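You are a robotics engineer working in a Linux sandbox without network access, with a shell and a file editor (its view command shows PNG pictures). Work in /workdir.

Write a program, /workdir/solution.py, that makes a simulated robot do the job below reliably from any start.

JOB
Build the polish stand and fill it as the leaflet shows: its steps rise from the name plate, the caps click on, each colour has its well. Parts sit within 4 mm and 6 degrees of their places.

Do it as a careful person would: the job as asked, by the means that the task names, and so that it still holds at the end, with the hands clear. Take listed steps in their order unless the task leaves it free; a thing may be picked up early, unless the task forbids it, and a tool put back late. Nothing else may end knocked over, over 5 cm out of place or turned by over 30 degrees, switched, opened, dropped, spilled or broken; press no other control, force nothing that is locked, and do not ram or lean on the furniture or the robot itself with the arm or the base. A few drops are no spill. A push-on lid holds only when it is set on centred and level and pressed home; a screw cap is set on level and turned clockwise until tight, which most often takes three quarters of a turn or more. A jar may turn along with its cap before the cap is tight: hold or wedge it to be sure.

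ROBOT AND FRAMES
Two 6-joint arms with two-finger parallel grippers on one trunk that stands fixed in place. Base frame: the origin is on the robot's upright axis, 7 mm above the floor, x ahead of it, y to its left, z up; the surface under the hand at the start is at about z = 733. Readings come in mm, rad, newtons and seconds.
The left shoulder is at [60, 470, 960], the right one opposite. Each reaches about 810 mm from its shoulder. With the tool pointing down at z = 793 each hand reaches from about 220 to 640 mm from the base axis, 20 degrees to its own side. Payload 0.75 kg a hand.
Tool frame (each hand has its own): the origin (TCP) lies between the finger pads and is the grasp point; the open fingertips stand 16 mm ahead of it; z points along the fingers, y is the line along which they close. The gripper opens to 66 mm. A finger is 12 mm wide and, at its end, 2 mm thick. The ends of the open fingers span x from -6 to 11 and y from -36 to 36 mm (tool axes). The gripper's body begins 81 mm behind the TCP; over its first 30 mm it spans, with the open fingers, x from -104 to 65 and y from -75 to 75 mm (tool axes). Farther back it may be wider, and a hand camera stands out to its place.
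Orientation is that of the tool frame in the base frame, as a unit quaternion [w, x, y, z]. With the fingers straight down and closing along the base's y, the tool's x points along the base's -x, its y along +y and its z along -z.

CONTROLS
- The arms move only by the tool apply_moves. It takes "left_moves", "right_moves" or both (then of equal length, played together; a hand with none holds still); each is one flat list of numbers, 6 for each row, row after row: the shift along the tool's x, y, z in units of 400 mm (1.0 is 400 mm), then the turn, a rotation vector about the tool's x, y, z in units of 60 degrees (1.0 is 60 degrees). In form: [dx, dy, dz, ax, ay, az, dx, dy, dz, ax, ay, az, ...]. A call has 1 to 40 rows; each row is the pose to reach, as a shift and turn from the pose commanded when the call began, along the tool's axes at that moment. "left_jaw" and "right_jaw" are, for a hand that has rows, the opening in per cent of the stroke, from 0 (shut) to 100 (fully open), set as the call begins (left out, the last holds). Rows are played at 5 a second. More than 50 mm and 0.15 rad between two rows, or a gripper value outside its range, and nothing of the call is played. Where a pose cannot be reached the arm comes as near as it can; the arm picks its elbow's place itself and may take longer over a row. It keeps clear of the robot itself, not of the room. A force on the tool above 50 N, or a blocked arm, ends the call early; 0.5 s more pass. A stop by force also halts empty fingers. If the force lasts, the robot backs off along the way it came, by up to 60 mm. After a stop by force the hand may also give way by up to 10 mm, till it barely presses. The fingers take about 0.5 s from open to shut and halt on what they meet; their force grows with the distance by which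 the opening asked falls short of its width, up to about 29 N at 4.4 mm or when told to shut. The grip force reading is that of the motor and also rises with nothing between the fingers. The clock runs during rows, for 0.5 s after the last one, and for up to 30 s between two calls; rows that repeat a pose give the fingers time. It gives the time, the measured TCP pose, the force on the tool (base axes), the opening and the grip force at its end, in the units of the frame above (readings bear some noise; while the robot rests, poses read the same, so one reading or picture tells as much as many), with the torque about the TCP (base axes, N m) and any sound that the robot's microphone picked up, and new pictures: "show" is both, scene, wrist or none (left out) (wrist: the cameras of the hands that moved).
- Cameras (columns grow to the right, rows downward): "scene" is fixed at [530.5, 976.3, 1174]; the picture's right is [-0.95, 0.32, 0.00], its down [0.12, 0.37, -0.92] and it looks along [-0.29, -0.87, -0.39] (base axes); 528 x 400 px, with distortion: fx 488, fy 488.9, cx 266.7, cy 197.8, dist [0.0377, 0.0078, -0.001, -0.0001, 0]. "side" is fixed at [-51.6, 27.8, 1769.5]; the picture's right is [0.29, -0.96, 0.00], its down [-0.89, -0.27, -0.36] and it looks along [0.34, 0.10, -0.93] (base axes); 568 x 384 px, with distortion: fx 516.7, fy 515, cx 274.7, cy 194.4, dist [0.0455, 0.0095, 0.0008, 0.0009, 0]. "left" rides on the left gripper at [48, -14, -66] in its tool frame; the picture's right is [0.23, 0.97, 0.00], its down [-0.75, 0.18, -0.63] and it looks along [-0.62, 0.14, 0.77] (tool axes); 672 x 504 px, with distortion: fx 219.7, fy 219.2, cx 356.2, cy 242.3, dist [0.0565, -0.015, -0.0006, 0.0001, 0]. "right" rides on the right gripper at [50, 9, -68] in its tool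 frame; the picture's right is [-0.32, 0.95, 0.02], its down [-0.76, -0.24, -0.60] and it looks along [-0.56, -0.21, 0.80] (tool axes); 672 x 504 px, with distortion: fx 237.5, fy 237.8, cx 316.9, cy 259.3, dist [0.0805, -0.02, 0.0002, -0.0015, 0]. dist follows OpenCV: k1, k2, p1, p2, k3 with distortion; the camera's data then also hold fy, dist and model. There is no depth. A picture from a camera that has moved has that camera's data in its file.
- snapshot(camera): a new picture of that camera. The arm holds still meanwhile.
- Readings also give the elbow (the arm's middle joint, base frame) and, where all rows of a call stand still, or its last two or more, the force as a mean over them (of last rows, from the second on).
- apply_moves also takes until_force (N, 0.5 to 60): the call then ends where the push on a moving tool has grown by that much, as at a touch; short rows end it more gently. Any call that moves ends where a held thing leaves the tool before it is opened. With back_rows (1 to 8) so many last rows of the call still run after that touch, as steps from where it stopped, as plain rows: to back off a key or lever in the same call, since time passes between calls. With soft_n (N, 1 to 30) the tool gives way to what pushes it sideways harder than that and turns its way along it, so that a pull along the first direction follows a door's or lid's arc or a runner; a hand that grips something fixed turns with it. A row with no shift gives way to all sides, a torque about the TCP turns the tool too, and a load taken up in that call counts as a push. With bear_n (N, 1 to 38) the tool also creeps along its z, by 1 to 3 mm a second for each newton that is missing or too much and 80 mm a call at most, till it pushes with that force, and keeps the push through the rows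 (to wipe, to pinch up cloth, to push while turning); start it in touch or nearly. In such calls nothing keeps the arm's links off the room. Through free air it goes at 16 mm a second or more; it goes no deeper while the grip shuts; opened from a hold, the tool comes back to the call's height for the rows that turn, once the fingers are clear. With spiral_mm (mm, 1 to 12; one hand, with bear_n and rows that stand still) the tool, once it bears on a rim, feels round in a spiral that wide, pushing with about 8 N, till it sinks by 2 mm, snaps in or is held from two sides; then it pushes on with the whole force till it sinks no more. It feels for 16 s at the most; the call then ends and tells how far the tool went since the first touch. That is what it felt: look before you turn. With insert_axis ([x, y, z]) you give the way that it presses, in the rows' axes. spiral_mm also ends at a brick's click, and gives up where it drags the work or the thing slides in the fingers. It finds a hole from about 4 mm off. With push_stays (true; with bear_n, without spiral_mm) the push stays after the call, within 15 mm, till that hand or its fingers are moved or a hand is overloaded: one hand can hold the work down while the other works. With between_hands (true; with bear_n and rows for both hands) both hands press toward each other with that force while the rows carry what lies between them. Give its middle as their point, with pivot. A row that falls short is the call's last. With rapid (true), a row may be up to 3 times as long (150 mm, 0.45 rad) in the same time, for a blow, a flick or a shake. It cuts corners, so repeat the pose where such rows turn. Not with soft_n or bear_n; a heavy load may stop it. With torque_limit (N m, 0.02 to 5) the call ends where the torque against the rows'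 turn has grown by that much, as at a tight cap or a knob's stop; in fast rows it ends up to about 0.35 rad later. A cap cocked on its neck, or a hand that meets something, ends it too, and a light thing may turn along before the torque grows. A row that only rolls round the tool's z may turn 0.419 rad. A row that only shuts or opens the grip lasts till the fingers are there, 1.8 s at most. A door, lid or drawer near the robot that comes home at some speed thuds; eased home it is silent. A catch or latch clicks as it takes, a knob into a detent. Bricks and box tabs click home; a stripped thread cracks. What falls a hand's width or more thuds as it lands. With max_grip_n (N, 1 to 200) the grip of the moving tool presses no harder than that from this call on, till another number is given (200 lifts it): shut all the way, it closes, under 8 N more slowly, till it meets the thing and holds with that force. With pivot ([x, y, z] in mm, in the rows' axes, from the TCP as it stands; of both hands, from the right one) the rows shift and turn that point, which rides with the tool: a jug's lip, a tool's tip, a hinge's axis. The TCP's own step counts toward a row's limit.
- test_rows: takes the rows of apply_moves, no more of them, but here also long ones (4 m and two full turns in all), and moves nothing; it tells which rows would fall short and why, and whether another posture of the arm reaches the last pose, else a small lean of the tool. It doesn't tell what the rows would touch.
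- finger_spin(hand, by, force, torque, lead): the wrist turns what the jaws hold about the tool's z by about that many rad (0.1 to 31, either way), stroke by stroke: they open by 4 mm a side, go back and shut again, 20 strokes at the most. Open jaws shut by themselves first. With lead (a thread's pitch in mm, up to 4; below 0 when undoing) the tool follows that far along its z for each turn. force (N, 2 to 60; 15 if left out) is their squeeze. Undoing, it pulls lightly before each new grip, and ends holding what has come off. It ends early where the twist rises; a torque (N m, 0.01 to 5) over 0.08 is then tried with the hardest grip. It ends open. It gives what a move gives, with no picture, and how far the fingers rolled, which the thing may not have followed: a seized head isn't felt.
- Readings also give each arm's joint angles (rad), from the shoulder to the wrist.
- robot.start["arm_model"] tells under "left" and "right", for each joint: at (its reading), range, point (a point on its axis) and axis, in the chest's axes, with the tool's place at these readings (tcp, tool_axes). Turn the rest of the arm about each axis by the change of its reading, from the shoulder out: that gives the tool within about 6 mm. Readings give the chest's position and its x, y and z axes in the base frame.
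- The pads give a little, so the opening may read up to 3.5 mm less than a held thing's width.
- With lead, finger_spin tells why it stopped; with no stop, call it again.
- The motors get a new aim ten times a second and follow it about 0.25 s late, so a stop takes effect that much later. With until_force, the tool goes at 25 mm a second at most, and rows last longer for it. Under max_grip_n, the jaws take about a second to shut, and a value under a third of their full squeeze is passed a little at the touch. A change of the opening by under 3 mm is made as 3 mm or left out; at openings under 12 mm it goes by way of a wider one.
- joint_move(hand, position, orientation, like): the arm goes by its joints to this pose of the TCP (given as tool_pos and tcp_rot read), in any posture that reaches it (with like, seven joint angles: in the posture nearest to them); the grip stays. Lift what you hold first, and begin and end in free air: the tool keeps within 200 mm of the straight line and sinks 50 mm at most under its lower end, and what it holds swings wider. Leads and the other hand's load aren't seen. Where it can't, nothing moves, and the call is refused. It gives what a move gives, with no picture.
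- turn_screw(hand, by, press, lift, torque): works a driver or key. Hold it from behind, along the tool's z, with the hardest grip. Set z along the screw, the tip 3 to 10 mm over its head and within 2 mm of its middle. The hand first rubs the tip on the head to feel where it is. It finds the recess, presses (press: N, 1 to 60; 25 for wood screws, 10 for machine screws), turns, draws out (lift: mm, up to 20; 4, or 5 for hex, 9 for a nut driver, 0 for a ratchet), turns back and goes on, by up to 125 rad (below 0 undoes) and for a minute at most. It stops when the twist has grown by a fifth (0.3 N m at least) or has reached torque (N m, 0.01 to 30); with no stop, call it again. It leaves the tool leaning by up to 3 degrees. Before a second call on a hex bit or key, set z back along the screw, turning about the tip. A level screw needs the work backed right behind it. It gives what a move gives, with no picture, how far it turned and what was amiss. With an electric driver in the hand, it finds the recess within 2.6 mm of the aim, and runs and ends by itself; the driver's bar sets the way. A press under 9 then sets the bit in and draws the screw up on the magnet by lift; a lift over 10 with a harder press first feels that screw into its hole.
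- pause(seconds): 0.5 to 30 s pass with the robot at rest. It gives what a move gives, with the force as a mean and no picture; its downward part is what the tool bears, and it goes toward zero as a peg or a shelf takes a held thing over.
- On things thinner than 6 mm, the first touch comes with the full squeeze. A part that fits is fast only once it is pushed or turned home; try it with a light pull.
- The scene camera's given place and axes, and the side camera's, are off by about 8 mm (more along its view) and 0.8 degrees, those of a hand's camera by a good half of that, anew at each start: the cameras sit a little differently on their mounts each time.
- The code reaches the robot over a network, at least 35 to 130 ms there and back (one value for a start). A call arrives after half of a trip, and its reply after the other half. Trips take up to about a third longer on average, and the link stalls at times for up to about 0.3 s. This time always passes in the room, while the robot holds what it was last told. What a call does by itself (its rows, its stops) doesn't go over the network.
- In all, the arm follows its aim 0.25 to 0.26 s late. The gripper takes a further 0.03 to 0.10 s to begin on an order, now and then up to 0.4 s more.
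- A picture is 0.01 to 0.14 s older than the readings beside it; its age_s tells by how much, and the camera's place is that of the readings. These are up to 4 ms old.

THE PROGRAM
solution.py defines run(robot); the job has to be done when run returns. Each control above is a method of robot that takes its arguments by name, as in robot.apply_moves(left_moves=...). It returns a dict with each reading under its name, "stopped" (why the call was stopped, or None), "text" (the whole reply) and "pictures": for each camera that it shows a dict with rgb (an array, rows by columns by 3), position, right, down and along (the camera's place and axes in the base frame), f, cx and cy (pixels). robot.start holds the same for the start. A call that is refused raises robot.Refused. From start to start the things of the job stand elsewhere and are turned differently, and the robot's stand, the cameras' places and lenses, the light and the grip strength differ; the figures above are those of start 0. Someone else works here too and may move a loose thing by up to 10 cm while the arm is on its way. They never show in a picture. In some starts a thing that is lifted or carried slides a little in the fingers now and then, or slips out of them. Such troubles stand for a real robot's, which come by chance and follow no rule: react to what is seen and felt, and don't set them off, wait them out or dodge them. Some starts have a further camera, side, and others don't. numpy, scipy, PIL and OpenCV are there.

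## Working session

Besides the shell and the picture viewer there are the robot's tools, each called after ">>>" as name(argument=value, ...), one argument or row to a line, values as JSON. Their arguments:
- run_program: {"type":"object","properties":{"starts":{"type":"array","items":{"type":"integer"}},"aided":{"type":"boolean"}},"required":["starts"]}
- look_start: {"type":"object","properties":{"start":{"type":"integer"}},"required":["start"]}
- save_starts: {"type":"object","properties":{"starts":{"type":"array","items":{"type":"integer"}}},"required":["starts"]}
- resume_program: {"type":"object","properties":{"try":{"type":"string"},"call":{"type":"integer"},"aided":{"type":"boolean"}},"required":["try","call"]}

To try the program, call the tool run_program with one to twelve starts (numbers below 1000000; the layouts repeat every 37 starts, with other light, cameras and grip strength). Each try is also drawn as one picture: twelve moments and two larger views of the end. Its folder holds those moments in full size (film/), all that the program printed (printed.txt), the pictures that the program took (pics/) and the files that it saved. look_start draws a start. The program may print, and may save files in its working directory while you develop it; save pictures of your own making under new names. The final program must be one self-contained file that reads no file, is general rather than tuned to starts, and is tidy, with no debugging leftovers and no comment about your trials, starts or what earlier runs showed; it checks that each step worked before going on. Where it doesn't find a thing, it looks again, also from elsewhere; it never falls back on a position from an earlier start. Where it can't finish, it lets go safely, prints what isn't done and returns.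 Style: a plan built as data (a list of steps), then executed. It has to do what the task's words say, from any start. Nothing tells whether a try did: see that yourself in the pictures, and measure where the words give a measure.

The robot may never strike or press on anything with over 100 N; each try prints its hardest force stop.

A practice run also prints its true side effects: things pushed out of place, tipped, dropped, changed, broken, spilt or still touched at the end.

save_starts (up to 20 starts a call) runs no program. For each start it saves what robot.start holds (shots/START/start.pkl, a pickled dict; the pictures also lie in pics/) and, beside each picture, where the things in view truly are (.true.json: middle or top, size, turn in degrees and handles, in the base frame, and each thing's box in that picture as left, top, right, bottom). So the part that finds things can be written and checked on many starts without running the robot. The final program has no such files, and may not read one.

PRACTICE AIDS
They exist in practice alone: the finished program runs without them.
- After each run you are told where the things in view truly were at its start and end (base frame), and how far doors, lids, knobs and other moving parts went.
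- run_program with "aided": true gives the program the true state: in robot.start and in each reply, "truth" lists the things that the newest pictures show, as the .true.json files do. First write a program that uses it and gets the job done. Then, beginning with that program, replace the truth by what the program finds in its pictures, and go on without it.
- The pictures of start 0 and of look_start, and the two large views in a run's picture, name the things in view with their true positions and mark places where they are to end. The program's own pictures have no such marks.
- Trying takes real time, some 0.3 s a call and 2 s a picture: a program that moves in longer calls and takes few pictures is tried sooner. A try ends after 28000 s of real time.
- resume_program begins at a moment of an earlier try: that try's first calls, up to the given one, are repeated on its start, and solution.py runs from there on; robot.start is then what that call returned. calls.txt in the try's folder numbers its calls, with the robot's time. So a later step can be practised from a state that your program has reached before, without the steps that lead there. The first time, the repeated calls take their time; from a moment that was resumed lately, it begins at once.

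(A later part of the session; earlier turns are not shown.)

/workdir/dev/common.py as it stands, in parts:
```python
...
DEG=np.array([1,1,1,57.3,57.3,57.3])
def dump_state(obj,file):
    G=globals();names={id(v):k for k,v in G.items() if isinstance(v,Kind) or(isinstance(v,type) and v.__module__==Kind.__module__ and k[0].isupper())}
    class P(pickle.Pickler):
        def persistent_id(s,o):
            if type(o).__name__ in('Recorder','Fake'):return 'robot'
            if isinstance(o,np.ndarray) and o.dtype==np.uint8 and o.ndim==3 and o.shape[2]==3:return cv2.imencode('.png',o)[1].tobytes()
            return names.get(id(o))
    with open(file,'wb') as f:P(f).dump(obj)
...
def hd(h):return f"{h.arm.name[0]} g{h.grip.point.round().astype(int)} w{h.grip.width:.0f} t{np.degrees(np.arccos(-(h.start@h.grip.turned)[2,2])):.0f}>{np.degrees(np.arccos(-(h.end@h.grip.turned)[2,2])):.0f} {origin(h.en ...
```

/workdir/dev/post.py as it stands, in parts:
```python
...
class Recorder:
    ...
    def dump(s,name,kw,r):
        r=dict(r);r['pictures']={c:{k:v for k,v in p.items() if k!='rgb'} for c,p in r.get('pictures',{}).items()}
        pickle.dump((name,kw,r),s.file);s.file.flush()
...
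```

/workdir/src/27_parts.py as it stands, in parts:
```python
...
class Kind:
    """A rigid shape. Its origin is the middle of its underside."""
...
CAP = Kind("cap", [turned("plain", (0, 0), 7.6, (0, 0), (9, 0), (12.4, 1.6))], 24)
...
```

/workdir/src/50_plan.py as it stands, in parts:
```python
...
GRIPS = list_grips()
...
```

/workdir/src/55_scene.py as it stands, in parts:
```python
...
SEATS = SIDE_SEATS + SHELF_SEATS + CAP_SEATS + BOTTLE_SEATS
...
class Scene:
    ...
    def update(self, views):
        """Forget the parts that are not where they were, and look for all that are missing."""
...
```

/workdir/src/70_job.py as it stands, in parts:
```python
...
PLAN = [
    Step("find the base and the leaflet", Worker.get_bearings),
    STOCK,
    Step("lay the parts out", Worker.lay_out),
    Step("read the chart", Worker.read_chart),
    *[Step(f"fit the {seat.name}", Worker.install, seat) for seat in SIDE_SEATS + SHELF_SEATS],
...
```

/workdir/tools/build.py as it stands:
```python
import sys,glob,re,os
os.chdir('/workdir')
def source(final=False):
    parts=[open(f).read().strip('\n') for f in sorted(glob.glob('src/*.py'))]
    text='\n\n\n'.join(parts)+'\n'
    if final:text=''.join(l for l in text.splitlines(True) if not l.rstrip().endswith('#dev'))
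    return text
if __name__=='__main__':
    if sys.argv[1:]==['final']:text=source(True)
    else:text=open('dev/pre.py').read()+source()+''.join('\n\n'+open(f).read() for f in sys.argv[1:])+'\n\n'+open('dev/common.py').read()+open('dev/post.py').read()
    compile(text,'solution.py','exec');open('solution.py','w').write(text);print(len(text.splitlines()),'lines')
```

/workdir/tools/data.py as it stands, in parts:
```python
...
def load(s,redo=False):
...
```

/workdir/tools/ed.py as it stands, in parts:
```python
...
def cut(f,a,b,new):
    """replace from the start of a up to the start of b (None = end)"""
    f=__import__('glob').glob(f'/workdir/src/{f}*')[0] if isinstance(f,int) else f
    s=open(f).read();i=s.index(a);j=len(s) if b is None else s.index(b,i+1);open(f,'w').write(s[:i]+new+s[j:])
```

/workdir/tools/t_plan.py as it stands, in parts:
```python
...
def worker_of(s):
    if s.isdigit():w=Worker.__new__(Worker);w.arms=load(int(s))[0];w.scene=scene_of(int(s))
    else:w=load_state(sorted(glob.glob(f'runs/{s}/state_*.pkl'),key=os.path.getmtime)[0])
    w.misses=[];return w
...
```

```bash
cd /workdir && cat src/30_views.py src/32_fit.py
```

```text
# ---------------------------------------------------------------- pictures and self-calibration

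# Expected size of an arm's unknown errors: six joint offsets, six joint gains and the shift
# and turn of its camera on the bracket.
ERROR_SIZE = np.r_[np.radians([0.7, 0.7, 0.7, 3, 1.2, 1.5]), [0.003] + [0.006] * 4 + [0.001],
                   [4.0] * 3, [0.007] * 3]
MID_POSTURE = np.array([0, 0.5, 1.2, 0, 1.4, 0])
VIEW_SLACK = np.array([0.35] * 3 + [0.0009] * 3)
LENS_LIMIT = 3.0
SIFT_SHIFT = 0.25
LOOKS = ("anything", "copper", "bamboo", "dark", "edge")


class View:
    """A hand camera's picture, with the readings that went with it."""

    def __init__(self, arm, picture):
        self.arm, self.angles, self.opening = arm, arm.angles, arm.opening
        self.rgb = np.ascontiguousarray(picture["rgb"], np.uint8)
        axes = np.array([picture["right"], picture["down"], picture["along"]]).T
        self.read = frame(picture["position"], Rotation.from_matrix(axes).as_matrix())
        self.read_tool = arm.read
        self.focal = np.array([picture["f"], picture.get("fy", picture["f"])])
        self.centre = np.array([picture["cx"], picture["cy"]])
        self.lens = np.array(picture.get("dist", np.zeros(5)), float)
        self.extra = np.zeros(6)
        self.locate()

    def locate(self):
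        """Work out the true poses of camera and tool from the arm's present calibration."""
        correction = self.arm.correction(self.angles)
        self.tool = correction @ self.read_tool
        self.mounted = correction @ self.read @ nudge(np.eye(4), self.arm.errors[12:])
        self.pose = nudge(self.mounted, self.extra)
        self.eye = origin(self.pose)

    def project(self, points):
        """Pixels of points; those behind or far beside the camera land outside the picture."""
        local = (points - self.eye) @ self.pose[:3, :3]
        depth = np.maximum(local[..., 2], 1e-3)
        x, y = local[..., 0] / depth, local[..., 1] / depth
        shrink = np.minimum(1, 6 / np.maximum(np.hypot(x, y), 1))
        x, y = x * shrink, y * shrink
        r = np.minimum(x * x + y * y, LENS_LIMIT)
        k1, k2, p1, p2, k3 = self.lens
        radial = 1 + r * (k1 + r * (k2 + r * k3))
        bent = np.stack([x * radial + 2 * p1 * x * y + p2 * (r + 2 * x * x),
                         y * radial + p1 * (r + 2 * y * y) + 2 * p2 * x * y], -1)
        return bent * self.focal + self.centre

    def bearings(self, pixels):
        """Unit directions of pixels in the camera's axes."""
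        flat = ((np.asarray(pixels, float) - self.centre) / self.focal).reshape(-1, 1, 2)
        flat = cv2.undistortPointsIter(flat, np.eye(3), self.lens, None, None, (3, 20, 1e-6))[:, 0]
        return unit(np.c_[flat, np.ones(len(flat))])

    def rays(self, pixels):
        return self.bearings(pixels) @ self.pose[:3, :3].T

    def clear(self, margin):
        """A mask of the pixels that lie so far from the fingers and from the picture's rim."""
        mask = np.ones(self.rgb.shape[:2], np.uint8)
        for finger in fingers(self.opening):
            corners = self.project(carry(self.tool, finger)).astype(np.int32)
            cv2.fillConvexPoly(mask, cv2.convexHull(corners), 0)
        return cv2.erode(mask, np.ones((2 * margin + 1,) * 2), borderValue=0)

    @cached_property
    def classes(self):
        """For each pixel, one bit for each of the LOOKS."""
        colours = cv2.GaussianBlur(self.rgb.astype(np.float32), (0, 0), 0.7) / self.arm.white
        red, yellow = np.moveaxis(-np.diff(np.log(colours + 8)), 2, 0)
        bright = np.maximum(np.maximum(colours[..., 0], colours[..., 1]), colours[..., 2])
        copper = (red > 0.1) & (red < 0.55) & (yellow > -0.03) & (yellow < red + 0.03) & (bright > 70)
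        bamboo = (red > 0) & (yellow > 0.15) & (yellow > red - 0.03)
        dark = (bright < 85) & (abs(red) < 0.17) & (abs(yellow) < 0.17)
        edge = cv2.morphologyEx(np.log(bright + 10), cv2.MORPH_GRADIENT, np.ones((5, 5))) > 0.12
        return (self.clear(4) * (1 + 2 * copper + 4 * bamboo + 8 * dark + 16 * edge)).astype(np.uint8)

    def mask(self, look):
        return self.classes >> LOOKS.index(look) & 1

    def shows(self, look, pixels):
        """1 where pixels have the look, -1 where they have not and 0 where nothing is to be seen."""
        pixels = np.clip(pixels + 0.5, 0, np.array(self.classes.shape[::-1]) - 1).astype(int)
        bits = self.classes[pixels[..., 1], pixels[..., 0]].astype(np.int8)
        return 2 * (bits >> LOOKS.index(look) & 1) - (bits & 1)

    def colours(self, points):
        """White-balanced colours at points (rows, columns, 3); NaN where they are out of sight."""
        pixels = self.project(points).astype(np.float32)
        colours = cv2.remap(self.rgb, pixels, None, cv2.INTER_LINEAR) / self.arm.white
        colours[self.shows("anything", pixels) == 0] = np.nan
        return colours

    def find_features(self):
        sift = cv2.SIFT_create(contrastThreshold=0.015)
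        keys, codes = sift.detectAndCompute(cv2.cvtColor(self.rgb, cv2.COLOR_RGB2GRAY), self.clear(12))
        if len(keys) < 10:
            return False
        best = np.argsort([-key.response for key in keys])[:900]
        self.spots = self.bearings([np.subtract(keys[k].pt, SIFT_SHIFT) for k in best])
        self.codes = codes[best].astype(np.uint8)
        return True


def white_of(views):
    """A camera's colour cast; most of what it sees is white or grey."""
    pixels = np.concatenate([view.rgb[::6, ::6].reshape(-1, 3) for view in views])
    logs = np.log(pixels[(pixels.max(1) < 225) & (pixels.min(1) > 30)] + 1.0)
    return np.exp(np.median(logs - logs.mean(1, keepdims=True), 0)).astype(np.float32)


def nearest_views(views, point, count=8):
    """The views that show a point largest."""
    showing = [view for view in views if view.shows("anything", view.project(point)) > 0]
    return sorted(showing, key=lambda view: norm(view.eye - point) / view.focal[0])[:count]


def root_codes(view):
    codes = view.codes.astype(np.float32)
    return np.sqrt(codes / np.maximum(codes.sum(1, keepdims=True), 1))


class Calibration:
    """Finds the arms' errors from features that several of their pictures share."""

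    def __init__(self, arms):
        self.arms, self.views = arms, []
        self.pairs, self.spots = np.zeros((0, 2), int), np.zeros((0, 2, 3))

    def add(self, view, partners=None):
        if not view.find_features():
            return
        codes, rows = root_codes(view), np.arange(len(view.spots))
        for index in range(len(self.views)) if partners is None else partners:
            other = self.views[index]
            likeness = codes @ root_codes(other).T
            mate = likeness.argmax(1)
            best = likeness[rows, mate]
            mutual = likeness.max(0)[mate] == best
            likeness[rows, mate] = 0
            doubt = (1 - best) / np.maximum(1 - likeness.max(1), 1e-6)
            good = np.flatnonzero(mutual & (doubt < 0.55))
            if len(good) >= 8:
                good = good[np.linspace(0, len(good) - 1, min(len(good), 50)).astype(int)]
                self.pairs = np.r_[self.pairs, [[len(self.views), index]] * len(good)]
                self.spots = np.r_[self.spots, np.stack([view.spots[good], other.spots[mate[good]]], 1)]
        self.views.append(view)

    def rays(self):
        """Start and direction of the first and of the second ray of each match."""
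        poses = np.array([view.pose for view in self.views])[self.pairs]
        ways = dot(poses[..., :3, :3], self.spots[..., None, :])
        return origin(poses[:, 0]), ways[:, 0], origin(poses[:, 1]), ways[:, 1]

    def misses(self):
        """By what angle the two rays of each match miss, and how that changes with both poses."""
        first, a, second, b = self.rays()
        span = second - first
        turn_a, turn_b = np.cross(a, np.cross(b, span)), np.cross(b, np.cross(span, a))
        size = np.sqrt(dot(turn_a, turn_a) + dot(turn_b, turn_b)) + 5
        normal = np.cross(a, b)
        shift = normal - unit(span) * dot(normal, unit(span))[:, None]
        return dot(span, normal) / size, np.c_[-shift, turn_a, shift, turn_b] / size[:, None]

    def sensitivity(self):
        """How every view's pose changes with the arms' errors."""
        table = np.zeros((len(self.views), 6, len(self.arms), len(ERROR_SIZE)))
        for block, view in zip(table, self.views):
            joints = view.arm.linkage.rates(view.arm.true_angles(view.angles), view.eye)
            block[:, self.arms.index(view.arm)] = np.c_[
                joints, joints * (view.angles - MID_POSTURE), np.kron(np.eye(2), view.pose[:3, :3])]
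        return table.reshape(6 * len(self.views), -1)

    def solve(self, gates):
        """Robust Gauss-Newton steps, one for each gate; gives the number of matches that agree."""
        count = len(self.views)
        columns = (self.pairs[:, :, None] * 6 + np.arange(6)).ravel()
        prior = np.r_[np.tile(ERROR_SIZE, len(self.arms)), np.tile(VIEW_SLACK, count)] ** -2
        for gate in gates:
            miss, slope = self.misses()
            weight = 1 / (1 + (miss / gate) ** 2) / max(gate, 0.002)
            rows = csr_matrix(((slope * weight[:, None]).ravel(), columns, np.arange(len(miss) + 1) * 12),
                              (len(miss), 6 * count))
            curve, pull = (rows.T @ rows).toarray(), rows.T @ (miss * weight)
            link = self.sensitivity()
            mixed = link.T @ curve
            now = np.concatenate([arm.errors for arm in self.arms] + [view.extra for view in self.views])
            now = now - np.linalg.solve(np.block([[mixed @ link, mixed], [mixed.T, curve]]) + np.diag(prior),
                                        np.r_[link.T @ pull, pull] + prior * now)
            for arm, errors in zip(self.arms, now[:-6 * count].reshape(len(self.arms), -1)):
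                arm.errors = errors
            for view, extra in zip(self.views, now[-6 * count:].reshape(-1, 6)):
                view.extra = extra
                view.locate()
        return int(np.sum(abs(self.misses()[0]) < 0.002))
# ---------------------------------------------------------------- fitting a part to pictures

SIGHT = np.r_[1.5, 3.5, np.arange(7, 170, 6)]
ACROSS = np.arange(-15, 16)


def hidden(points, eye, others, margin=-0.3):
    """Which points other parts hide from the eye."""
    rays = points[:, None] + unit(eye - points)[:, None] * SIGHT[:, None]
    covered = np.zeros(len(points), bool)
    for other in others:
        near = np.flatnonzero(norm(rays[:, ::3] - other.middle, axis=2).min(1) < other.kind.extent + 12)
        if len(near):
            covered[near] |= other.distance(rays[near]).min(1) < margin
    return covered


def outline(part, view, others=()):
    """Visible points of a part's outline (in its own axes), their outward way in the picture
    and the piece that each belongs to."""
    points, tangents, owners = [], [], []
    for number, piece in enumerate(part.kind.pieces):
        if piece.look is None:
            continue
        pixels = view.project(part.point(piece.corners)).astype(np.float32)
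        order = cv2.convexHull(pixels, returnPoints=False)[:, 0]
        order = np.r_[order, order[0]]
        length = np.r_[0, np.cumsum(norm(np.diff(pixels[order], axis=0), axis=1))]
        if cv2.contourArea(pixels[order]) <= 0.9 * length[-1]:
            continue
        count = int(np.clip(length[-1] / 4, 10, 70))
        marks = np.interp((np.arange(count) + 0.5) / count * length[-1], length, np.arange(len(order)))
        start, end = piece.corners[order[marks.astype(int)]], piece.corners[order[marks.astype(int) + 1]]
        points.extend(start + (end - start) * (marks % 1)[:, None])
        tangents.extend(unit(end - start))
        owners.extend([number] * count)
    points, tangents, owners = np.reshape(points, (-1, 3)), np.reshape(tangents, (-1, 3)), np.array(owners, int)
    pixels = view.project(part.point(points))
    keep = np.flatnonzero(view.shows("anything", pixels) > 0)
    rays = points[keep, None] + unit(part.local(view.eye) - points[keep])[:, None] * SIGHT[:, None]
    looks = np.array([piece.look for piece in part.kind.pieces])[owners[keep]]
    covered = hidden(part.point(points[keep]), view.eye, others)
    for number, piece in enumerate(part.kind.pieces):
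        if piece.solid:
            seam = (looks == piece.look) & (piece.distance(points[keep]) < 0.5)
            covered |= (owners[keep] != number) & (seam | (piece.distance(rays).min(1) < -0.1))
    keep = keep[~covered]
    along = unit(view.project(part.point(points[keep] + 0.2 * tangents[keep])) - pixels[keep])
    return points[keep], along[:, ::-1] * [1, -1], owners[keep]


def edges_across(view, pixels, outward, stride, looks):
    """Places (pixels outward) and strengths (0 to 1) of the edges that cross short lines."""
    line = pixels[:, None] + (outward * stride[:, None])[:, None] * ACROSS[:, None]
    aside = (outward[:, ::-1] * [1, -1])[:, None]
    colours = sum(cv2.remap(view.rgb, (line + k * aside).astype(np.float32), None, cv2.INTER_LINEAR)
                  .astype(np.float32) for k in (-0.8, 0, 0.8)) / 3
    change = (2 * (colours[:, 1:-3] - colours[:, 3:-1]) + colours[:, :-4] - colours[:, 4:]) / 3
    size = norm(change, axis=2)
    before, peak, after = size[:, :-2], size[:, 1:-1], size[:, 2:]
    lighter = change[:, 1:-1].sum(2) > 0
    warmth = np.log((colours[..., 0] + 8) / (colours[..., 2] + 8))
    warmer = warmth[:, :-6] - warmth[:, 6:] > 0.015
    looks = looks[:, None]
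    fitting = np.select([looks == "dark", looks == "light", looks == "plain"], [~lighter, lighter, True], warmer)
    fitting &= (peak >= before) & (peak > after) & (view.shows("anything", line[:, 3:-3]) > 0)
    fine = np.clip((after - before) / np.maximum(2 * (2 * peak - before - after), 1e-6), -0.5, 0.5)
    return (ACROSS[3:-3] + fine) * stride[:, None], fitting * peak ** 2 / (peak ** 2 + 20 ** 2), 1 - 2.0 * lighter


def gather_edges(part, views, axes, reach, others):
    """For each outline point: the edges near it, the pixels to a mm there, its piece, and how
    it moves when the part shifts, turns (both in the given axes) and grows."""
    found = []
    looks = np.array([piece.look for piece in part.kind.pieces])
    for view in views:
        local, outward, owners = outline(part, view, others)
        if len(local):
            points = part.point(local)
            pixels = view.project(points)
            slope = np.stack([dot(view.project(points + 0.1 * axis) - pixels, outward) / 0.1
                              for axis in axes[:3, :3].T], 1)
            grow = dot(slope, (points - origin(part.pose)) @ axes[:3, :3])
            zoom = norm(slope, axis=1)
            found.append(edges_across(view, pixels, outward, np.maximum(0.55, reach * zoom / 12), looks[owners])
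                         + (zoom, owners, np.c_[slope, np.cross(carry(inverse(axes), points), slope), grow]))
    return [np.concatenate(column) for column in zip(*found)]


def fit(part, views, play, reaches=(6, 2), axes=None, growth=0.0, others=()):
    """The part, moved so that its outline lies on the pictures' edges.

    `play` is how far it is likely to be off along and about the axes. The result's `support`
    is the share of its visible outline that has an edge, and `seen` is how much was visible.
    """
    axes = frame(part.middle) if axes is None else axes
    spread = np.r_[play, growth, 0.3]
    result, total = part.at(part.pose), np.zeros(8)
    for reach in reaches:
        found = gather_edges(result, views, axes, reach, others)
        if not found:
            return part.at(part.pose)
        place, strength, glare, zoom, owners, moves = found
        start = total[:7].copy()
        for blur in np.geomspace(reach / 2, max(reach / 10, 0.3), 8):
            miss = place - (moves @ ((total[:7] - start) * spread[:7]))[:, None] - glare * total[7] * spread[7]
            width = np.maximum(blur * zoom, 0.6)
            belief = strength * np.exp(-0.5 * (miss / width[:, None]) ** 2)
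            belief *= strength / (belief.sum(1, keepdims=True) + 0.1)
            weight = belief.sum(1) + 1e-9
            rows = np.c_[moves, dot(belief, glare) / weight] * spread
            weighted = rows.T * weight / (0.6 + width ** 2)
            total += np.linalg.solve(weighted @ rows + np.eye(8), weighted @ (dot(belief, miss) / weight) - total)
        step = (total[:7] - start) * spread[:7]
        result.pose = axes @ nudge(np.eye(4), step[:6]) @ inverse(axes) @ result.pose
        result.scale *= 1 + step[6]
    backing = (strength * (abs(miss) < np.maximum(0.6 * zoom, 0.9)[:, None])).max(1)
    result.support, result.seen = backing.mean(), len(backing)
    result.backing = np.array([backing[owners == k].sum() / max(np.sum(owners == k), 8)
                               for k in range(len(part.kind.pieces))])
    return result
```

```bash
cd /workdir && cat src/34_find.py src/36_chart.py; cat tools/ed.py tools/data.py
```

```text
# ---------------------------------------------------------------- finding parts

FREE = (8, 8, 8, 0.2, 0.2, 0.2)
MAP_PITCH = 4
MAP = grid(np.arange(150, 900, MAP_PITCH), np.arange(-640, 900, MAP_PITCH), [0])[:, :, 0]


def vote(views, look, points):
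    """From -1 to 1: how well the views agree that points have a look. Near views count more."""
    total, weight = 0, 0.1
    for view in views:
        shown = view.shows(look, view.project(points))
        shown = shown * np.minimum(300 / norm(points - view.eye, axis=-1), 1) ** 2
        total, weight = total + shown, weight + abs(shown)
    return total / weight


def brightness(views, points, normal=Z):
    """Log brightness at a grid of points, each view taken against its own mean."""
    total, weight = 0, 0.1
    for view in views:
        level = np.log(view.colours(points).sum(2) + 30)
        level -= np.log(view.rgb[::8, ::8].sum(2) + 30).mean()
        steep = np.isfinite(level) * (unit(view.eye - points) @ normal) ** 4
        total, weight = total + np.nan_to_num(level) * steep, weight + steep
    return total / weight


def pattern_places(picture, pieces, count, yaws=np.radians(np.arange(-90, 90, 5))):
    """The level poses on the MAP at which pieces stand out best from their surroundings."""
    cells = int(norm(pieces[0].half[:2]) + 16) // MAP_PITCH
    patch = grid(*[np.arange(-cells, cells + 1) * MAP_PITCH] * 2, [0])[:, :, 0]
    scores = []
    for yaw in yaws:
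        kernel = 0
        for piece in pieces:
            gap = piece.distance(patch @ turn("z", yaw)[:3, :3] + Z * piece.middle[2])
            inside, around = gap <= 0, (gap > 0) & (gap < 12)
            kernel += (inside / inside.sum() - around / around.sum()) * (-1 if piece.look == "dark" else 1)
        scores.append(cv2.filter2D(picture.astype(np.float32), -1, kernel, borderType=cv2.BORDER_CONSTANT))
    best, which = np.max(scores, 0), np.argmax(scores, 0)
    peaks = sorted(zip(*np.nonzero(best == maximum_filter(best, 15))), key=lambda cell: -best[cell])
    return [(best[cell], frame(MAP[cell]) @ turn("z", yaws[which[cell]])) for cell in peaks[:count]]


def crossings(starts, ways, other_starts, other_ways):
    """Where pairs of rays come closest, how close, and the sine of the angle between them."""
    normal = np.cross(ways, other_ways)
    square = np.maximum(dot(normal, normal), 1e-9)
    span = other_starts - starts
    first = starts + ways * (dot(np.cross(span, other_ways), normal) / square)[..., None]
    second = other_starts + other_ways * (dot(np.cross(span, ways), normal) / square)[..., None]
    return (first + second) / 2, norm(first - second, axis=-1), np.sqrt(square)


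def blob_rays(view, look):
    depth = cv2.distanceTransform(view.mask(look), cv2.DIST_L2, 3)
    core = (depth > 1.2) & (depth > 0.7 * cv2.dilate(depth, np.ones((13, 13))))
    _, _, sizes, centres = cv2.connectedComponentsWithStats(core.astype(np.uint8))
    rays = view.rays(centres[np.argsort(-sizes[:, cv2.CC_STAT_AREA])])[1:]
    return rays[rays[:, 2] < -0.15][:60]


def spots(views, look, low, high):
    """Middles of small things of a look between two heights, the best attested first."""
    rays = [blob_rays(view, look) for view in views]
    points = [np.zeros((0, 3))]
    for k, view in enumerate(views):
        for other, other_rays in zip(views[:k], rays):
            point, miss, sine = crossings(view.eye, rays[k][:, None], other.eye, other_rays[None])
            inside = ((point > MAP[0, 0] + Z * low) & (point < MAP[-1, -1] + Z * high)).all(-1)
            points.append(point[inside & (miss < 3) & (sine > 0.15)])
    points = np.concatenate(points)
    points = points[vote(views, look, points) > 0]
    tree = cKDTree(points)
    left, found = np.ones(len(points), bool), []
    for k in np.argsort(-tree.query_ball_point(points, 3, return_length=True)):
        if left[k]:
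            found.append(points[tree.query_ball_point(points[k], 4)].mean(0))
            left[tree.query_ball_point(found[-1], 11)] = False
    return found


def best_fit(guesses, views, others, play=FREE, reach=7):
    """Fit every guess roughly, and then the best of them closely."""
    near = nearest_views(views, guesses[0].middle, 10)
    best = max((fit(guess, near[:6], play, (reach,), others=others) for guess in guesses),
               key=lambda part: part.support)
    return fit(best, near, play, (reach / 2, 2), others=others)


def apart(point, others, gap=3):
    return all(other.distance(point) > gap for other in others)


def find_base(views):
    places = []
    for height in range(740, 790, 10):
        picture = brightness(views, MAP + Z * height)
        places += [(score, raised(pose, height - BASE.height))
                   for score, pose in pattern_places(picture, BASE.pieces[1:], 2)]
    for _, pose in sorted(places, key=lambda place: -place[0]):
        base = fit(Part(BASE, pose), nearest_views(views, origin(pose), 16), FREE, (12, 6, 3, 2), growth=0.03)
        if base.backing[1:].min() > 0.4:
            return base
    return None


def find_leaflet(calibration, floor):
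    """The sloping plane that holds most features, slid along itself till the chart is in its place."""
    points, miss, sine = crossings(*calibration.rays())
    points = points[(miss < 1) & (sine > 0.15) & (points[:, 2] > floor + 25) & (abs(points[:, 0] - 700) < 300)]
    trios = np.random.default_rng(0).choice(points, (500, 3))
    normals = unit(np.cross(trios[:, 1] - trios[:, 0], trios[:, 2] - trios[:, 0]))
    on = abs(normals @ points.T - dot(normals, trios[:, 0])[:, None]) < 2
    points = points[on[np.argmax(on.sum(1) * (abs(abs(normals[:, 2]) - 0.5) < 0.3))]]
    normal = np.linalg.eigh(np.cov(points.T))[1][:, 0]
    normal *= np.sign(normal[2])
    plane = frame(points.mean(0), np.roll(upright_axes(normal), -1, 1))
    plane = plane @ frame(Y * ((floor - plane[2, 3]) / plane[2, 1] + 158))
    strip = grid(np.arange(-300, 500, 2), CHART[1] + np.arange(-30, 31, 5), [0])[:, :, 0]
    level = np.quantile(brightness(nearest_views(calibration.views, origin(plane), 12), carry(plane, strip),
                                   normal), 0.9, axis=1)
    score = np.convolve(level, np.repeat([1 / 12, -1 / 45, 1 / 12], [6, 45, 6]), "valid")
    guess = Part(LEAFLET, plane @ frame(X * (strip[28 + score.argmax(), 0, 0] - CHART[0])))
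    chart = guess.pose @ frame(np.r_[CHART, 0])
    leaflet = fit(guess, nearest_views(calibration.views, origin(chart)), (5, 5, 0.5, 0, 0, 0), axes=chart)
    return leaflet if leaflet.backing[1] > 0.4 else None


def find_basins(views, mat, known):
    rim = BASIN.pieces[1]
    band = [slab(look, (0, 0), rim.half[:2] + width, 0, radius=rim.radius + width)
            for look, width in (("light", 5), ("dark", -7))]
    picture = vote(views, "edge", MAP + Z * (mat.lowest + BASIN.height))
    guesses = [Part(BASIN, raised(pose, mat.lowest)) for way in mat.pose[:3, :2].T
               for _, pose in pattern_places(picture, band, 12, [heading(way)])]
    fits = [fit(guess, views, (8, 8, 3, 0, 0, 0.05), (16, 8, 4, 2), growth=0.01)
            for guess in guesses if apart(guess.middle, known + [mat], 130)]
    return sorted((basin for basin in fits if basin.support > 0.55 and basin.seen > 100),
                  key=lambda basin: -basin.support)


def find_shelves(views, mat, known):
    picture = np.maximum(vote(views, "bamboo", MAP + Z * (mat.middle[2] + 10)), -0.6)
    for score, pose in pattern_places(picture, SHELF.pieces[:1], 8):
        guess = Part(SHELF, raised(pose, mat.middle[2] - 2), mat.scale)
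        if score > 0.4 and apart(guess.middle, known):
            shelf = best_fit([guess], views, known, reach=12)
            if shelf.support > 0.5:
                yield shelf


def find_sides(views, mat, known):
    floor = mat.lowest
    pegs = [peg for peg in spots(views, "copper", floor, floor + 135) if apart(peg, known)][:40]
    low_peg, high_peg = (SIDE.pieces[k].middle * mat.scale for k in (-3, -1))
    own = frame((low_peg + high_peg) / 2, upright_axes(high_peg - low_peg))
    for high in sorted(pegs, key=lambda peg: -peg[2]):
        for low in pegs:
            middle = (low + high) / 2
            if (abs(norm(high - low) - norm(high_peg - low_peg)) > 7 or vote(views, "copper", middle) < -0.5
                    or not (apart(high, known) and apart(low, known))):
                continue
            poses = frame(middle, upright_axes(high - low)) @ turn("x", np.arange(4) * np.pi / 2) @ inverse(own)
            guesses = [Part(SIDE, pose, mat.scale) for pose in poses]
            guesses = [guess for guess in guesses if -8 < guess.lowest - floor < 32 and guess.up[2] > -0.3]
            if guesses:
                side = best_fit(guesses, views, known)
                if side.support > 0.45 and side.backing[-3:].min() > 0.3:
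                    yield side


def hollowness(cap, views, others):
    """Above zero if the end that should be open shows a hole, below if it is plain, zero if unseen."""
    total, weight = 0, 0.02
    points = cap.point(np.r_[[0 * Z], circle(1.5, 6), circle(2.8, 8), circle(5, 8)])
    for view in nearest_views(views, cap.middle, 12):
        level = np.log(view.colours(points[None])[0].sum(1) + 20)
        if np.isfinite(level).all() and not hidden(points, view.eye, others).any():
            facing = max(unit(cap.middle - view.eye) @ cap.up - 0.5, 0) * (200 / norm(view.eye - cap.middle)) ** 2
            total, weight = total + facing * (min(np.ptp(level), 0.8) - 0.5), weight + facing
    return total / weight


def with_hole_found(cap, views, others):
    other_way = cap.at(cap.pose @ frame(Z * CAP.height * cap.scale) @ turn("x", np.pi))
    cap.note = [hollowness(part, views, others) for part in (cap, other_way)]  #dev
    if hollowness(other_way, views, others) > hollowness(cap, views, others):
        cap.pose = other_way.pose
    return cap


def find_caps(views, mat, known):
    def standing_out(point):
        return (vote(views, "copper", point + circle(4, 8)).mean()
                - np.quantile(vote(views, "copper", point + circle(15)), 0.85))

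    lying = turn("z", np.arange(4) * np.pi / 4) @ turn("y", np.pi / 2)
    points = [point for point in spots(views, "copper", mat.lowest, mat.lowest + 38) if apart(point, known, 4)]
    caps = []
    for point in sorted(points, key=standing_out, reverse=True)[:12]:
        for turns, doubt in (([np.eye(4)], 0), (lying, 0.1)):
            guesses = [Part(CAP, pose, mat.scale) for pose in frame(point) @ turns @ frame(-Z * CAP.height / 2)]
            cap = best_fit(guesses, views, known, (4, 4, 4, 0.02, 0.02, 0.3), 5)
            cap.support -= doubt
            if cap.support > 0.3 and standing_out(cap.middle) > 0.4 and apart(cap.middle, known, 4.5):
                caps.append(cap)
    for cap in sorted(caps, key=lambda cap: -cap.support):
        if apart(cap.middle, [part for part in known if part.kind is CAP], 7):
            yield with_hole_found(cap, views, known)


def find_bottles(views, mat, known):
    floor = mat.lowest
    leans = np.radians(np.r_[[(0, 0)], combinations(np.arange(0, 360, 20), [55, 72, 90])])
    turns = turn("z", leans[:, 0]) @ turn("y", leans[:, 1]) @ frame(-BOTTLE.pieces[1].middle * mat.scale)
    axis = np.outer([15, 25, 41, 47, 56, 62], Z)
    for point in spots(views, "dark", floor + 5, floor + 90):
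        guesses = [Part(BOTTLE, pose, mat.scale) for pose in frame(point) @ turns] if apart(point, known) else []
        guesses = [guess for guess in guesses if -9 < guess.lowest - floor < (32 if guess.up[2] > 0.9 else 22)]
        if not guesses:
            continue
        dark = vote(views, "dark", np.array([guess.point(axis) for guess in guesses])) @ [-1, -1, 1, 1, 1, 1] / 6
        guesses = [guesses[k] for k in np.argsort(-dark)[:8] if dark[k] > max(dark.max() - 0.3, 0.1)]
        if guesses:
            bottle = best_fit(guesses, views, known)
            if bottle.support > 0.5 and bottle.backing[1] > 0.5:
                yield bottle


FINDERS = {BASIN: find_basins, SHELF: find_shelves, BOTTLE: find_bottles, SIDE: find_sides, CAP: find_caps}


def find_parts(kind, count, views, mat, known):
    """Up to so many parts of a kind that are not known yet."""
    known, found = list(known), []
    for part in FINDERS[kind](views, mat, known) if count > 0 else ():
        if apart(part.middle, known):
            known.append(part)
            found.append(part)
            if len(found) == count:
                break
    return found
# ---------------------------------------------------------------- which colour goes where

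def tint(views, points, others):
    """Redness, yellowness and lightness at those of some points that are in sight; else NaN."""
    samples = [np.zeros((0, 3))]
    for view in nearest_views(views, points.mean(0), 16):
        if sum(map(len, samples)) < 3 * len(points):
            colours = view.colours(points[None])[0]
            samples.append(colours[np.isfinite(colours[:, 0]) & ~hidden(points, view.eye, others, 1)])
    if sum(map(len, samples)) < 5:
        return np.full(3, np.nan)
    red, green, blue = np.log(np.concatenate(samples) + 8).T
    return np.median([red - green, green - blue, (red + green + blue) / 9], 1)


def bottle_tint(views, bottle, others):
    """The colour of the shoulder and of the flank that faces each camera."""
    tints = []
    for view in nearest_views(views, bottle.middle):
        facing = turn("z", heading(bottle.local(view.eye)) + np.linspace(-1, 1, 7))
        points = carry(facing, [(13.8, 0, 26.5), (13.4, 0, 29), (12.5, 0, 31.5)]).reshape(-1, 3)
        tints.append(tint([view], bottle.point(points), others))
    tints = [found for found in tints if np.isfinite(found[0])]
    return np.median(tints, 0) if tints else np.full(3, np.nan)


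def chart_tints(views, leaflet, others):
    """The chart's nine colours, row by row from the top and from the left."""
    return np.array([tint(views, leaflet.point(np.r_[ring, 0] + circle(5.5)), others) for ring in RINGS])


def match_tints(wells, bottles):
    """For each well the number of the bottle with its colour. Print is paler than polish."""
    wells, bottles = (tints - np.nanmean(tints, 0) for tints in (wells, bottles))
    gaps = norm(wells[:, None] / np.nanstd(wells) - bottles / np.nanstd(bottles), axis=2)
    return dict(zip(*linear_sum_assignment(np.nan_to_num(gaps) ** 2)))


def with_plate_found(base, views):
    """The base, turned round if the face at its -x is plainly without the coloured name plate."""
    def face(ys):
        points = combinations([-BASE.pieces[0].half[0]], ys, (4, 7, 10))
        return tint([view for view in views if unit(base.local(view.eye) - points[0])[0] < -0.15],
                    base.point(points), [])

    contrast = face(np.linspace(-35, 35, 15)) - face((-70, -60, -50, 50, 60, 70))
    print("   plate", contrast * 100)  #dev
    return base.at(base.pose @ turn("z", np.pi * (norm(contrast[:2]) < 0.05)))
def sub(f,a,b,n=1):
    f=__import__('glob').glob(f'/workdir/src/{f}*')[0] if isinstance(f,int) else f
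    s=open(f).read();assert a in s,(f,a);open(f,'w').write(s.replace(a,b,n))
def cut(f,a,b,new):
    """replace from the start of a up to the start of b (None = end)"""
    f=__import__('glob').glob(f'/workdir/src/{f}*')[0] if isinstance(f,int) else f
    s=open(f).read();i=s.index(a);j=len(s) if b is None else s.index(b,i+1);open(f,'w').write(s[:i]+new+s[j:])
from env import *
STARTS=[1,2,5,8,12,17,19,23,24,27,29,30]
def load(s,redo=False):
    run=s if isinstance(s,str) else f'011_start{s}';A,V,C=views_of(run);V=V[:36];f=f'runs/{run}/cal.pkl'
    if redo or not os.path.exists(f):
        t=time.time();K=Calibration(A)
        for v in V:K.add(v)
        print(s,K.solve([.08,.04,.02,.01,.005,.003,.002,.002,.002]),len(K.pairs),'%.1fs'%(time.time()-t),np.std([v.extra for v in V],0)*[1,1,1,57,57,57],[int(v.focal[0]) for v in V[::18]])
        pickle.dump(([a.errors for a in A],[v.extra for v in V],K.pairs,K.spots,len(K.views)),open(f,'wb'))
    E,Xs=pickle.load(open(f,'rb'))[:2]
    for a,e in zip(A,E):a.errors=e
    for v,x in zip(V,Xs):v.extra=x;v.locate()
    for a in A:a.white=white_of([v for v in V if v.arm is a])
    return A,V,C
def calib(s,A,V):
    K=Calibration(A);K.views=V;K.pairs,K.spots=pickle.load(open(f'runs/011_start{s}/cal.pkl','rb'))[2:4];return K
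def found(s):
    F=pickle.load(open(f'runs/011_start{s}/found.pkl','rb'));K={k.name:k for k in(BASE,SIDE,SHELF,CAP,BOTTLE,LEAFLET,BASIN)};out={}
    for n in F:
        out[n]=[]
        for d in F[n]:p=Part(K[n],None);p.__dict__.update(d,kind=K[n]);out[n].append(p)
    return out
def mosaic(V,z,res=2,x=(800,170),y=(800,-520)):
    g=grid(np.arange(*x,-res),np.arange(*y,-res),[z])[:,:,0];S=[]
    for v in V:
        uv=v.project(g).astype(np.float32);im=cv2.remap(v.rgb,uv,None,1).astype(np.float32);d=unit(v.eye-g)
        im[(cv2.remap(v.clear(4),uv,None,0)==0)|(d[...,2]<.55)]=1e3;S.append(im)
    S=np.sort(S,0);n=(S<999).sum(0,keepdims=True);return (np.take_along_axis(S,n//2,0)[0]%1000).astype(np.uint8)
if __name__=='__main__':
    ims=[]
    for s in STARTS:
        A,V,C=load(s);z=min(t['foot_top_z'][0] for t in truth(s) if 'side' in t['name']);ims.append(mosaic(V,z+8))
    show(ims,3,labels=[str(s) for s in STARTS])
```

```bash
cd /workdir && ./py - <<'E'
from ed import *
cut('dev/common.py','def dump_state','def hd(','''def named_objects():
    G=globals();N={k:v for k,v in G.items() if isinstance(v,Kind) or(isinstance(v,type) and v.__module__==Kind.__module__ and k[0].isupper())}
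    N.update({'step:'+s.name:s for s in PLAN});N.update({'seat:'+s.name:s for s in SEATS})
    N.update({f'grip:{k.name}:{i}':g for k in GRIPS for i,g in enumerate(GRIPS[k])});return N
def dump_state(obj,file):
    names={id(v):k for k,v in named_objects().items()}
    class P(pickle.Pickler):
        def persistent_id(s,o):
            if type(o).__name__ in('Recorder','Fake'):return 'robot'
            if isinstance(o,np.ndarray) and o.dtype==np.uint8 and o.ndim==3 and o.shape[2]==3:return cv2.imencode('.png',o)[1].tobytes()
            return names.get(id(o))
    try:
        with open(file,'wb') as f:P(f).dump(obj)
    except Exception as e:print('DUMP FAILED',e)
def load_state(file,robot=None):
    N=named_objects()
    class U(pickle.Unpickler):
        def persistent_load(s,k):return cv2.imdecode(np.frombuffer(k,np.uint8),1) if isinstance(k,bytes) else robot if k=='robot' else N.get(k)
    return U(open(file,'rb')).load()
''')
E
./py - <<'E'
from data import *
from t_plan import worker_of
w=worker_of('24');w.done=set(PLAN[:3]);w.scene.seated[SEATS[0]]=w.scene.parts[3];w.arms[0].grip=GRIPS[CAP][3]
dump_state(w,'/tmp/s.pkl');v=load_state('/tmp/s.pkl');print(v.done==w.done,v.arms[0].grip is w.arms[0].grip,list(v.scene.seated)[0] is SEATS[0])
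E
python tools/build.py
```

```text
True True True
1900 lines
```

>>> run_program(
  starts=[3,6],
  aided=true,
)

```text
start 3: the program ran to its end; ended at 507 s after 199 calls; force stops 0; side effects: none; picture: runs/017_start3/film.png
truly, at the start (base frame, mm): stepped side middle [418.0, 223.0, 810.0], turned 92.0 degrees; stepped side middle [419.0, 177.0, 810.0], turned 92.0 degrees; bamboo shelf middle [298.0, 240.0, 762.0], turned 84.0 degrees; gel polish bottle middle [455.0, -178.0, 789.0], turned 124.0 degrees; gel polish bottle middle [460.0, -138.0, 789.0], turned -150.0 degrees; gel polish bottle middle [547.0, -102.0, 779.0], turned 126.0 degrees; bamboo shelf middle [295.0, 36.0, 762.0], turned 91.0 degrees; gel polish bottle middle [339.0, -303.0, 779.0], turned -111.0 degrees; gel polish bottle middle [384.0, -91.0, 789.0], turned 132.0 degrees; gel polish bottle middle [508.0, 112.0, 789.0], turned -165.0 degrees; bamboo shelf middle [296.0, -177.0, 762.0], turned 92.0 degrees; gel polish bottle middle [411.0, -247.0, 789.0], turned -41.0 degrees; gel polish bottle middle [446.0, -305.0, 779.0], turned 11.0 degrees; gel polish bottle middle [347.0, -192.0, 789.0], turned 71.0 degrees; peg cap middle [529.0, 347.0, 752.0], turned -105.0 degrees; peg cap middle [393.0, 424.0, 752.0], turned 12.0 degrees
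truly, at the end (base frame, mm): stepped side middle [427.0, -39.0, 813.0], turned -88.0 degrees; stepped side middle [424.0, 77.0, 825.0], turned -58.0 degrees; bamboo shelf middle [298.0, 239.0, 762.0], turned 84.0 degrees; gel polish bottle middle [455.0, -178.0, 789.0], turned 124.0 degrees; gel polish bottle middle [460.0, -138.0, 789.0], turned -150.0 degrees; gel polish bottle middle [547.0, -102.0, 779.0], turned 126.0 degrees; bamboo shelf middle [296.0, 36.0, 762.0], turned 91.0 degrees; gel polish bottle middle [339.0, -303.0, 779.0], turned -111.0 degrees; gel polish bottle middle [384.0, -91.0, 789.0], turned 132.0 degrees; gel polish bottle middle [377.0, 300.0, 789.0], turned -130.0 degrees; bamboo shelf middle [296.0, -177.0, 762.0], turned 92.0 degrees; gel polish bottle middle [411.0, -247.0, 789.0], turned -41.0 degrees; gel polish bottle middle [446.0, -305.0, 779.0], turned 11.0 degrees; gel polish bottle middle [347.0, -192.0, 789.0], turned 71.0 degrees; peg cap middle [529.0, 347.0, 752.0], turned -105.0 degrees; peg cap middle [393.0, 424.0, 752.0], turned 12.0 degrees
6 troubles; not done: fit the left side cpu 24 mem 224

start 6: the program ran to its end; ended at 1046 s after 432 calls; force stops 0; side effects: none; picture: runs/017_start6/film.png
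truly, at the start (base frame, mm): stepped side middle [422.0, 342.0, 794.0], turned 89.0 degrees; stepped side middle [421.0, 298.0, 794.0], turned 89.0 degrees; bamboo shelf middle [271.0, 408.0, 748.0], turned 135.0 degrees; gel polish bottle middle [344.0, 25.0, 774.0], turned 178.0 degrees; gel polish bottle middle [364.0, -199.0, 764.0], turned -23.0 degrees; gel polish bottle middle [349.0, -29.0, 774.0], turned 109.0 degrees; bamboo shelf middle [295.0, 154.0, 748.0], turned 84.0 degrees; gel polish bottle middle [477.0, -143.0, 774.0], turned 44.0 degrees; gel polish bottle middle [434.0, -89.0, 774.0], turned 31.0 degrees; gel polish bottle middle [391.0, -30.0, 774.0], turned 73.0 degrees; bamboo shelf middle [288.0, -57.0, 748.0], turned 87.0 degrees; gel polish bottle middle [534.0, -14.0, 764.0], turned 25.0 degrees; gel polish bottle middle [426.0, 2.0, 774.0], turned -45.0 degrees; gel polish bottle middle [476.0, -72.0, 774.0], turned 101.0 degrees; peg cap middle [338.0, 441.0, 747.0], turned 106.0 degrees; peg cap middle [520.0, 512.0, 738.0], turned 44.0 degrees
truly, at the end (base frame, mm): stepped side middle [418.0, 89.0, 797.0], turned -91.0 degrees; stepped side middle [420.0, 238.0, 797.0], turned -91.0 degrees; bamboo shelf middle [419.0, 164.0, 807.0], turned -91.0 degrees; gel polish bottle middle [377.0, 205.0, 809.0], turned -60.0 degrees; gel polish bottle middle [375.0, 164.0, 809.0], turned -110.0 degrees; gel polish bottle middle [375.0, 124.0, 809.0], turned -178.0 degrees; bamboo shelf middle [376.0, 165.0, 779.0], turned 89.0 degrees; gel polish bottle middle [420.0, 205.0, 837.0], turned 130.0 degrees; gel polish bottle middle [420.0, 165.0, 837.0], turned 72.0 degrees; gel polish bottle middle [419.0, 123.0, 837.0], turned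 86.0 degrees; bamboo shelf middle [463.0, 164.0, 835.0], turned 89.0 degrees; gel polish bottle middle [464.0, 205.0, 865.0], turned -81.0 degrees; gel polish bottle middle [463.0, 163.0, 865.0], turned -117.0 degrees; gel polish bottle middle [463.0, 122.0, 865.0], turned 73.0 degrees; peg cap middle [463.0, 238.0, 848.0], turned 68.0 degrees; peg cap middle [420.0, 238.0, 820.0], turned 137.0 degrees
2 troubles; ALL DONE cpu 38 mem 225
```

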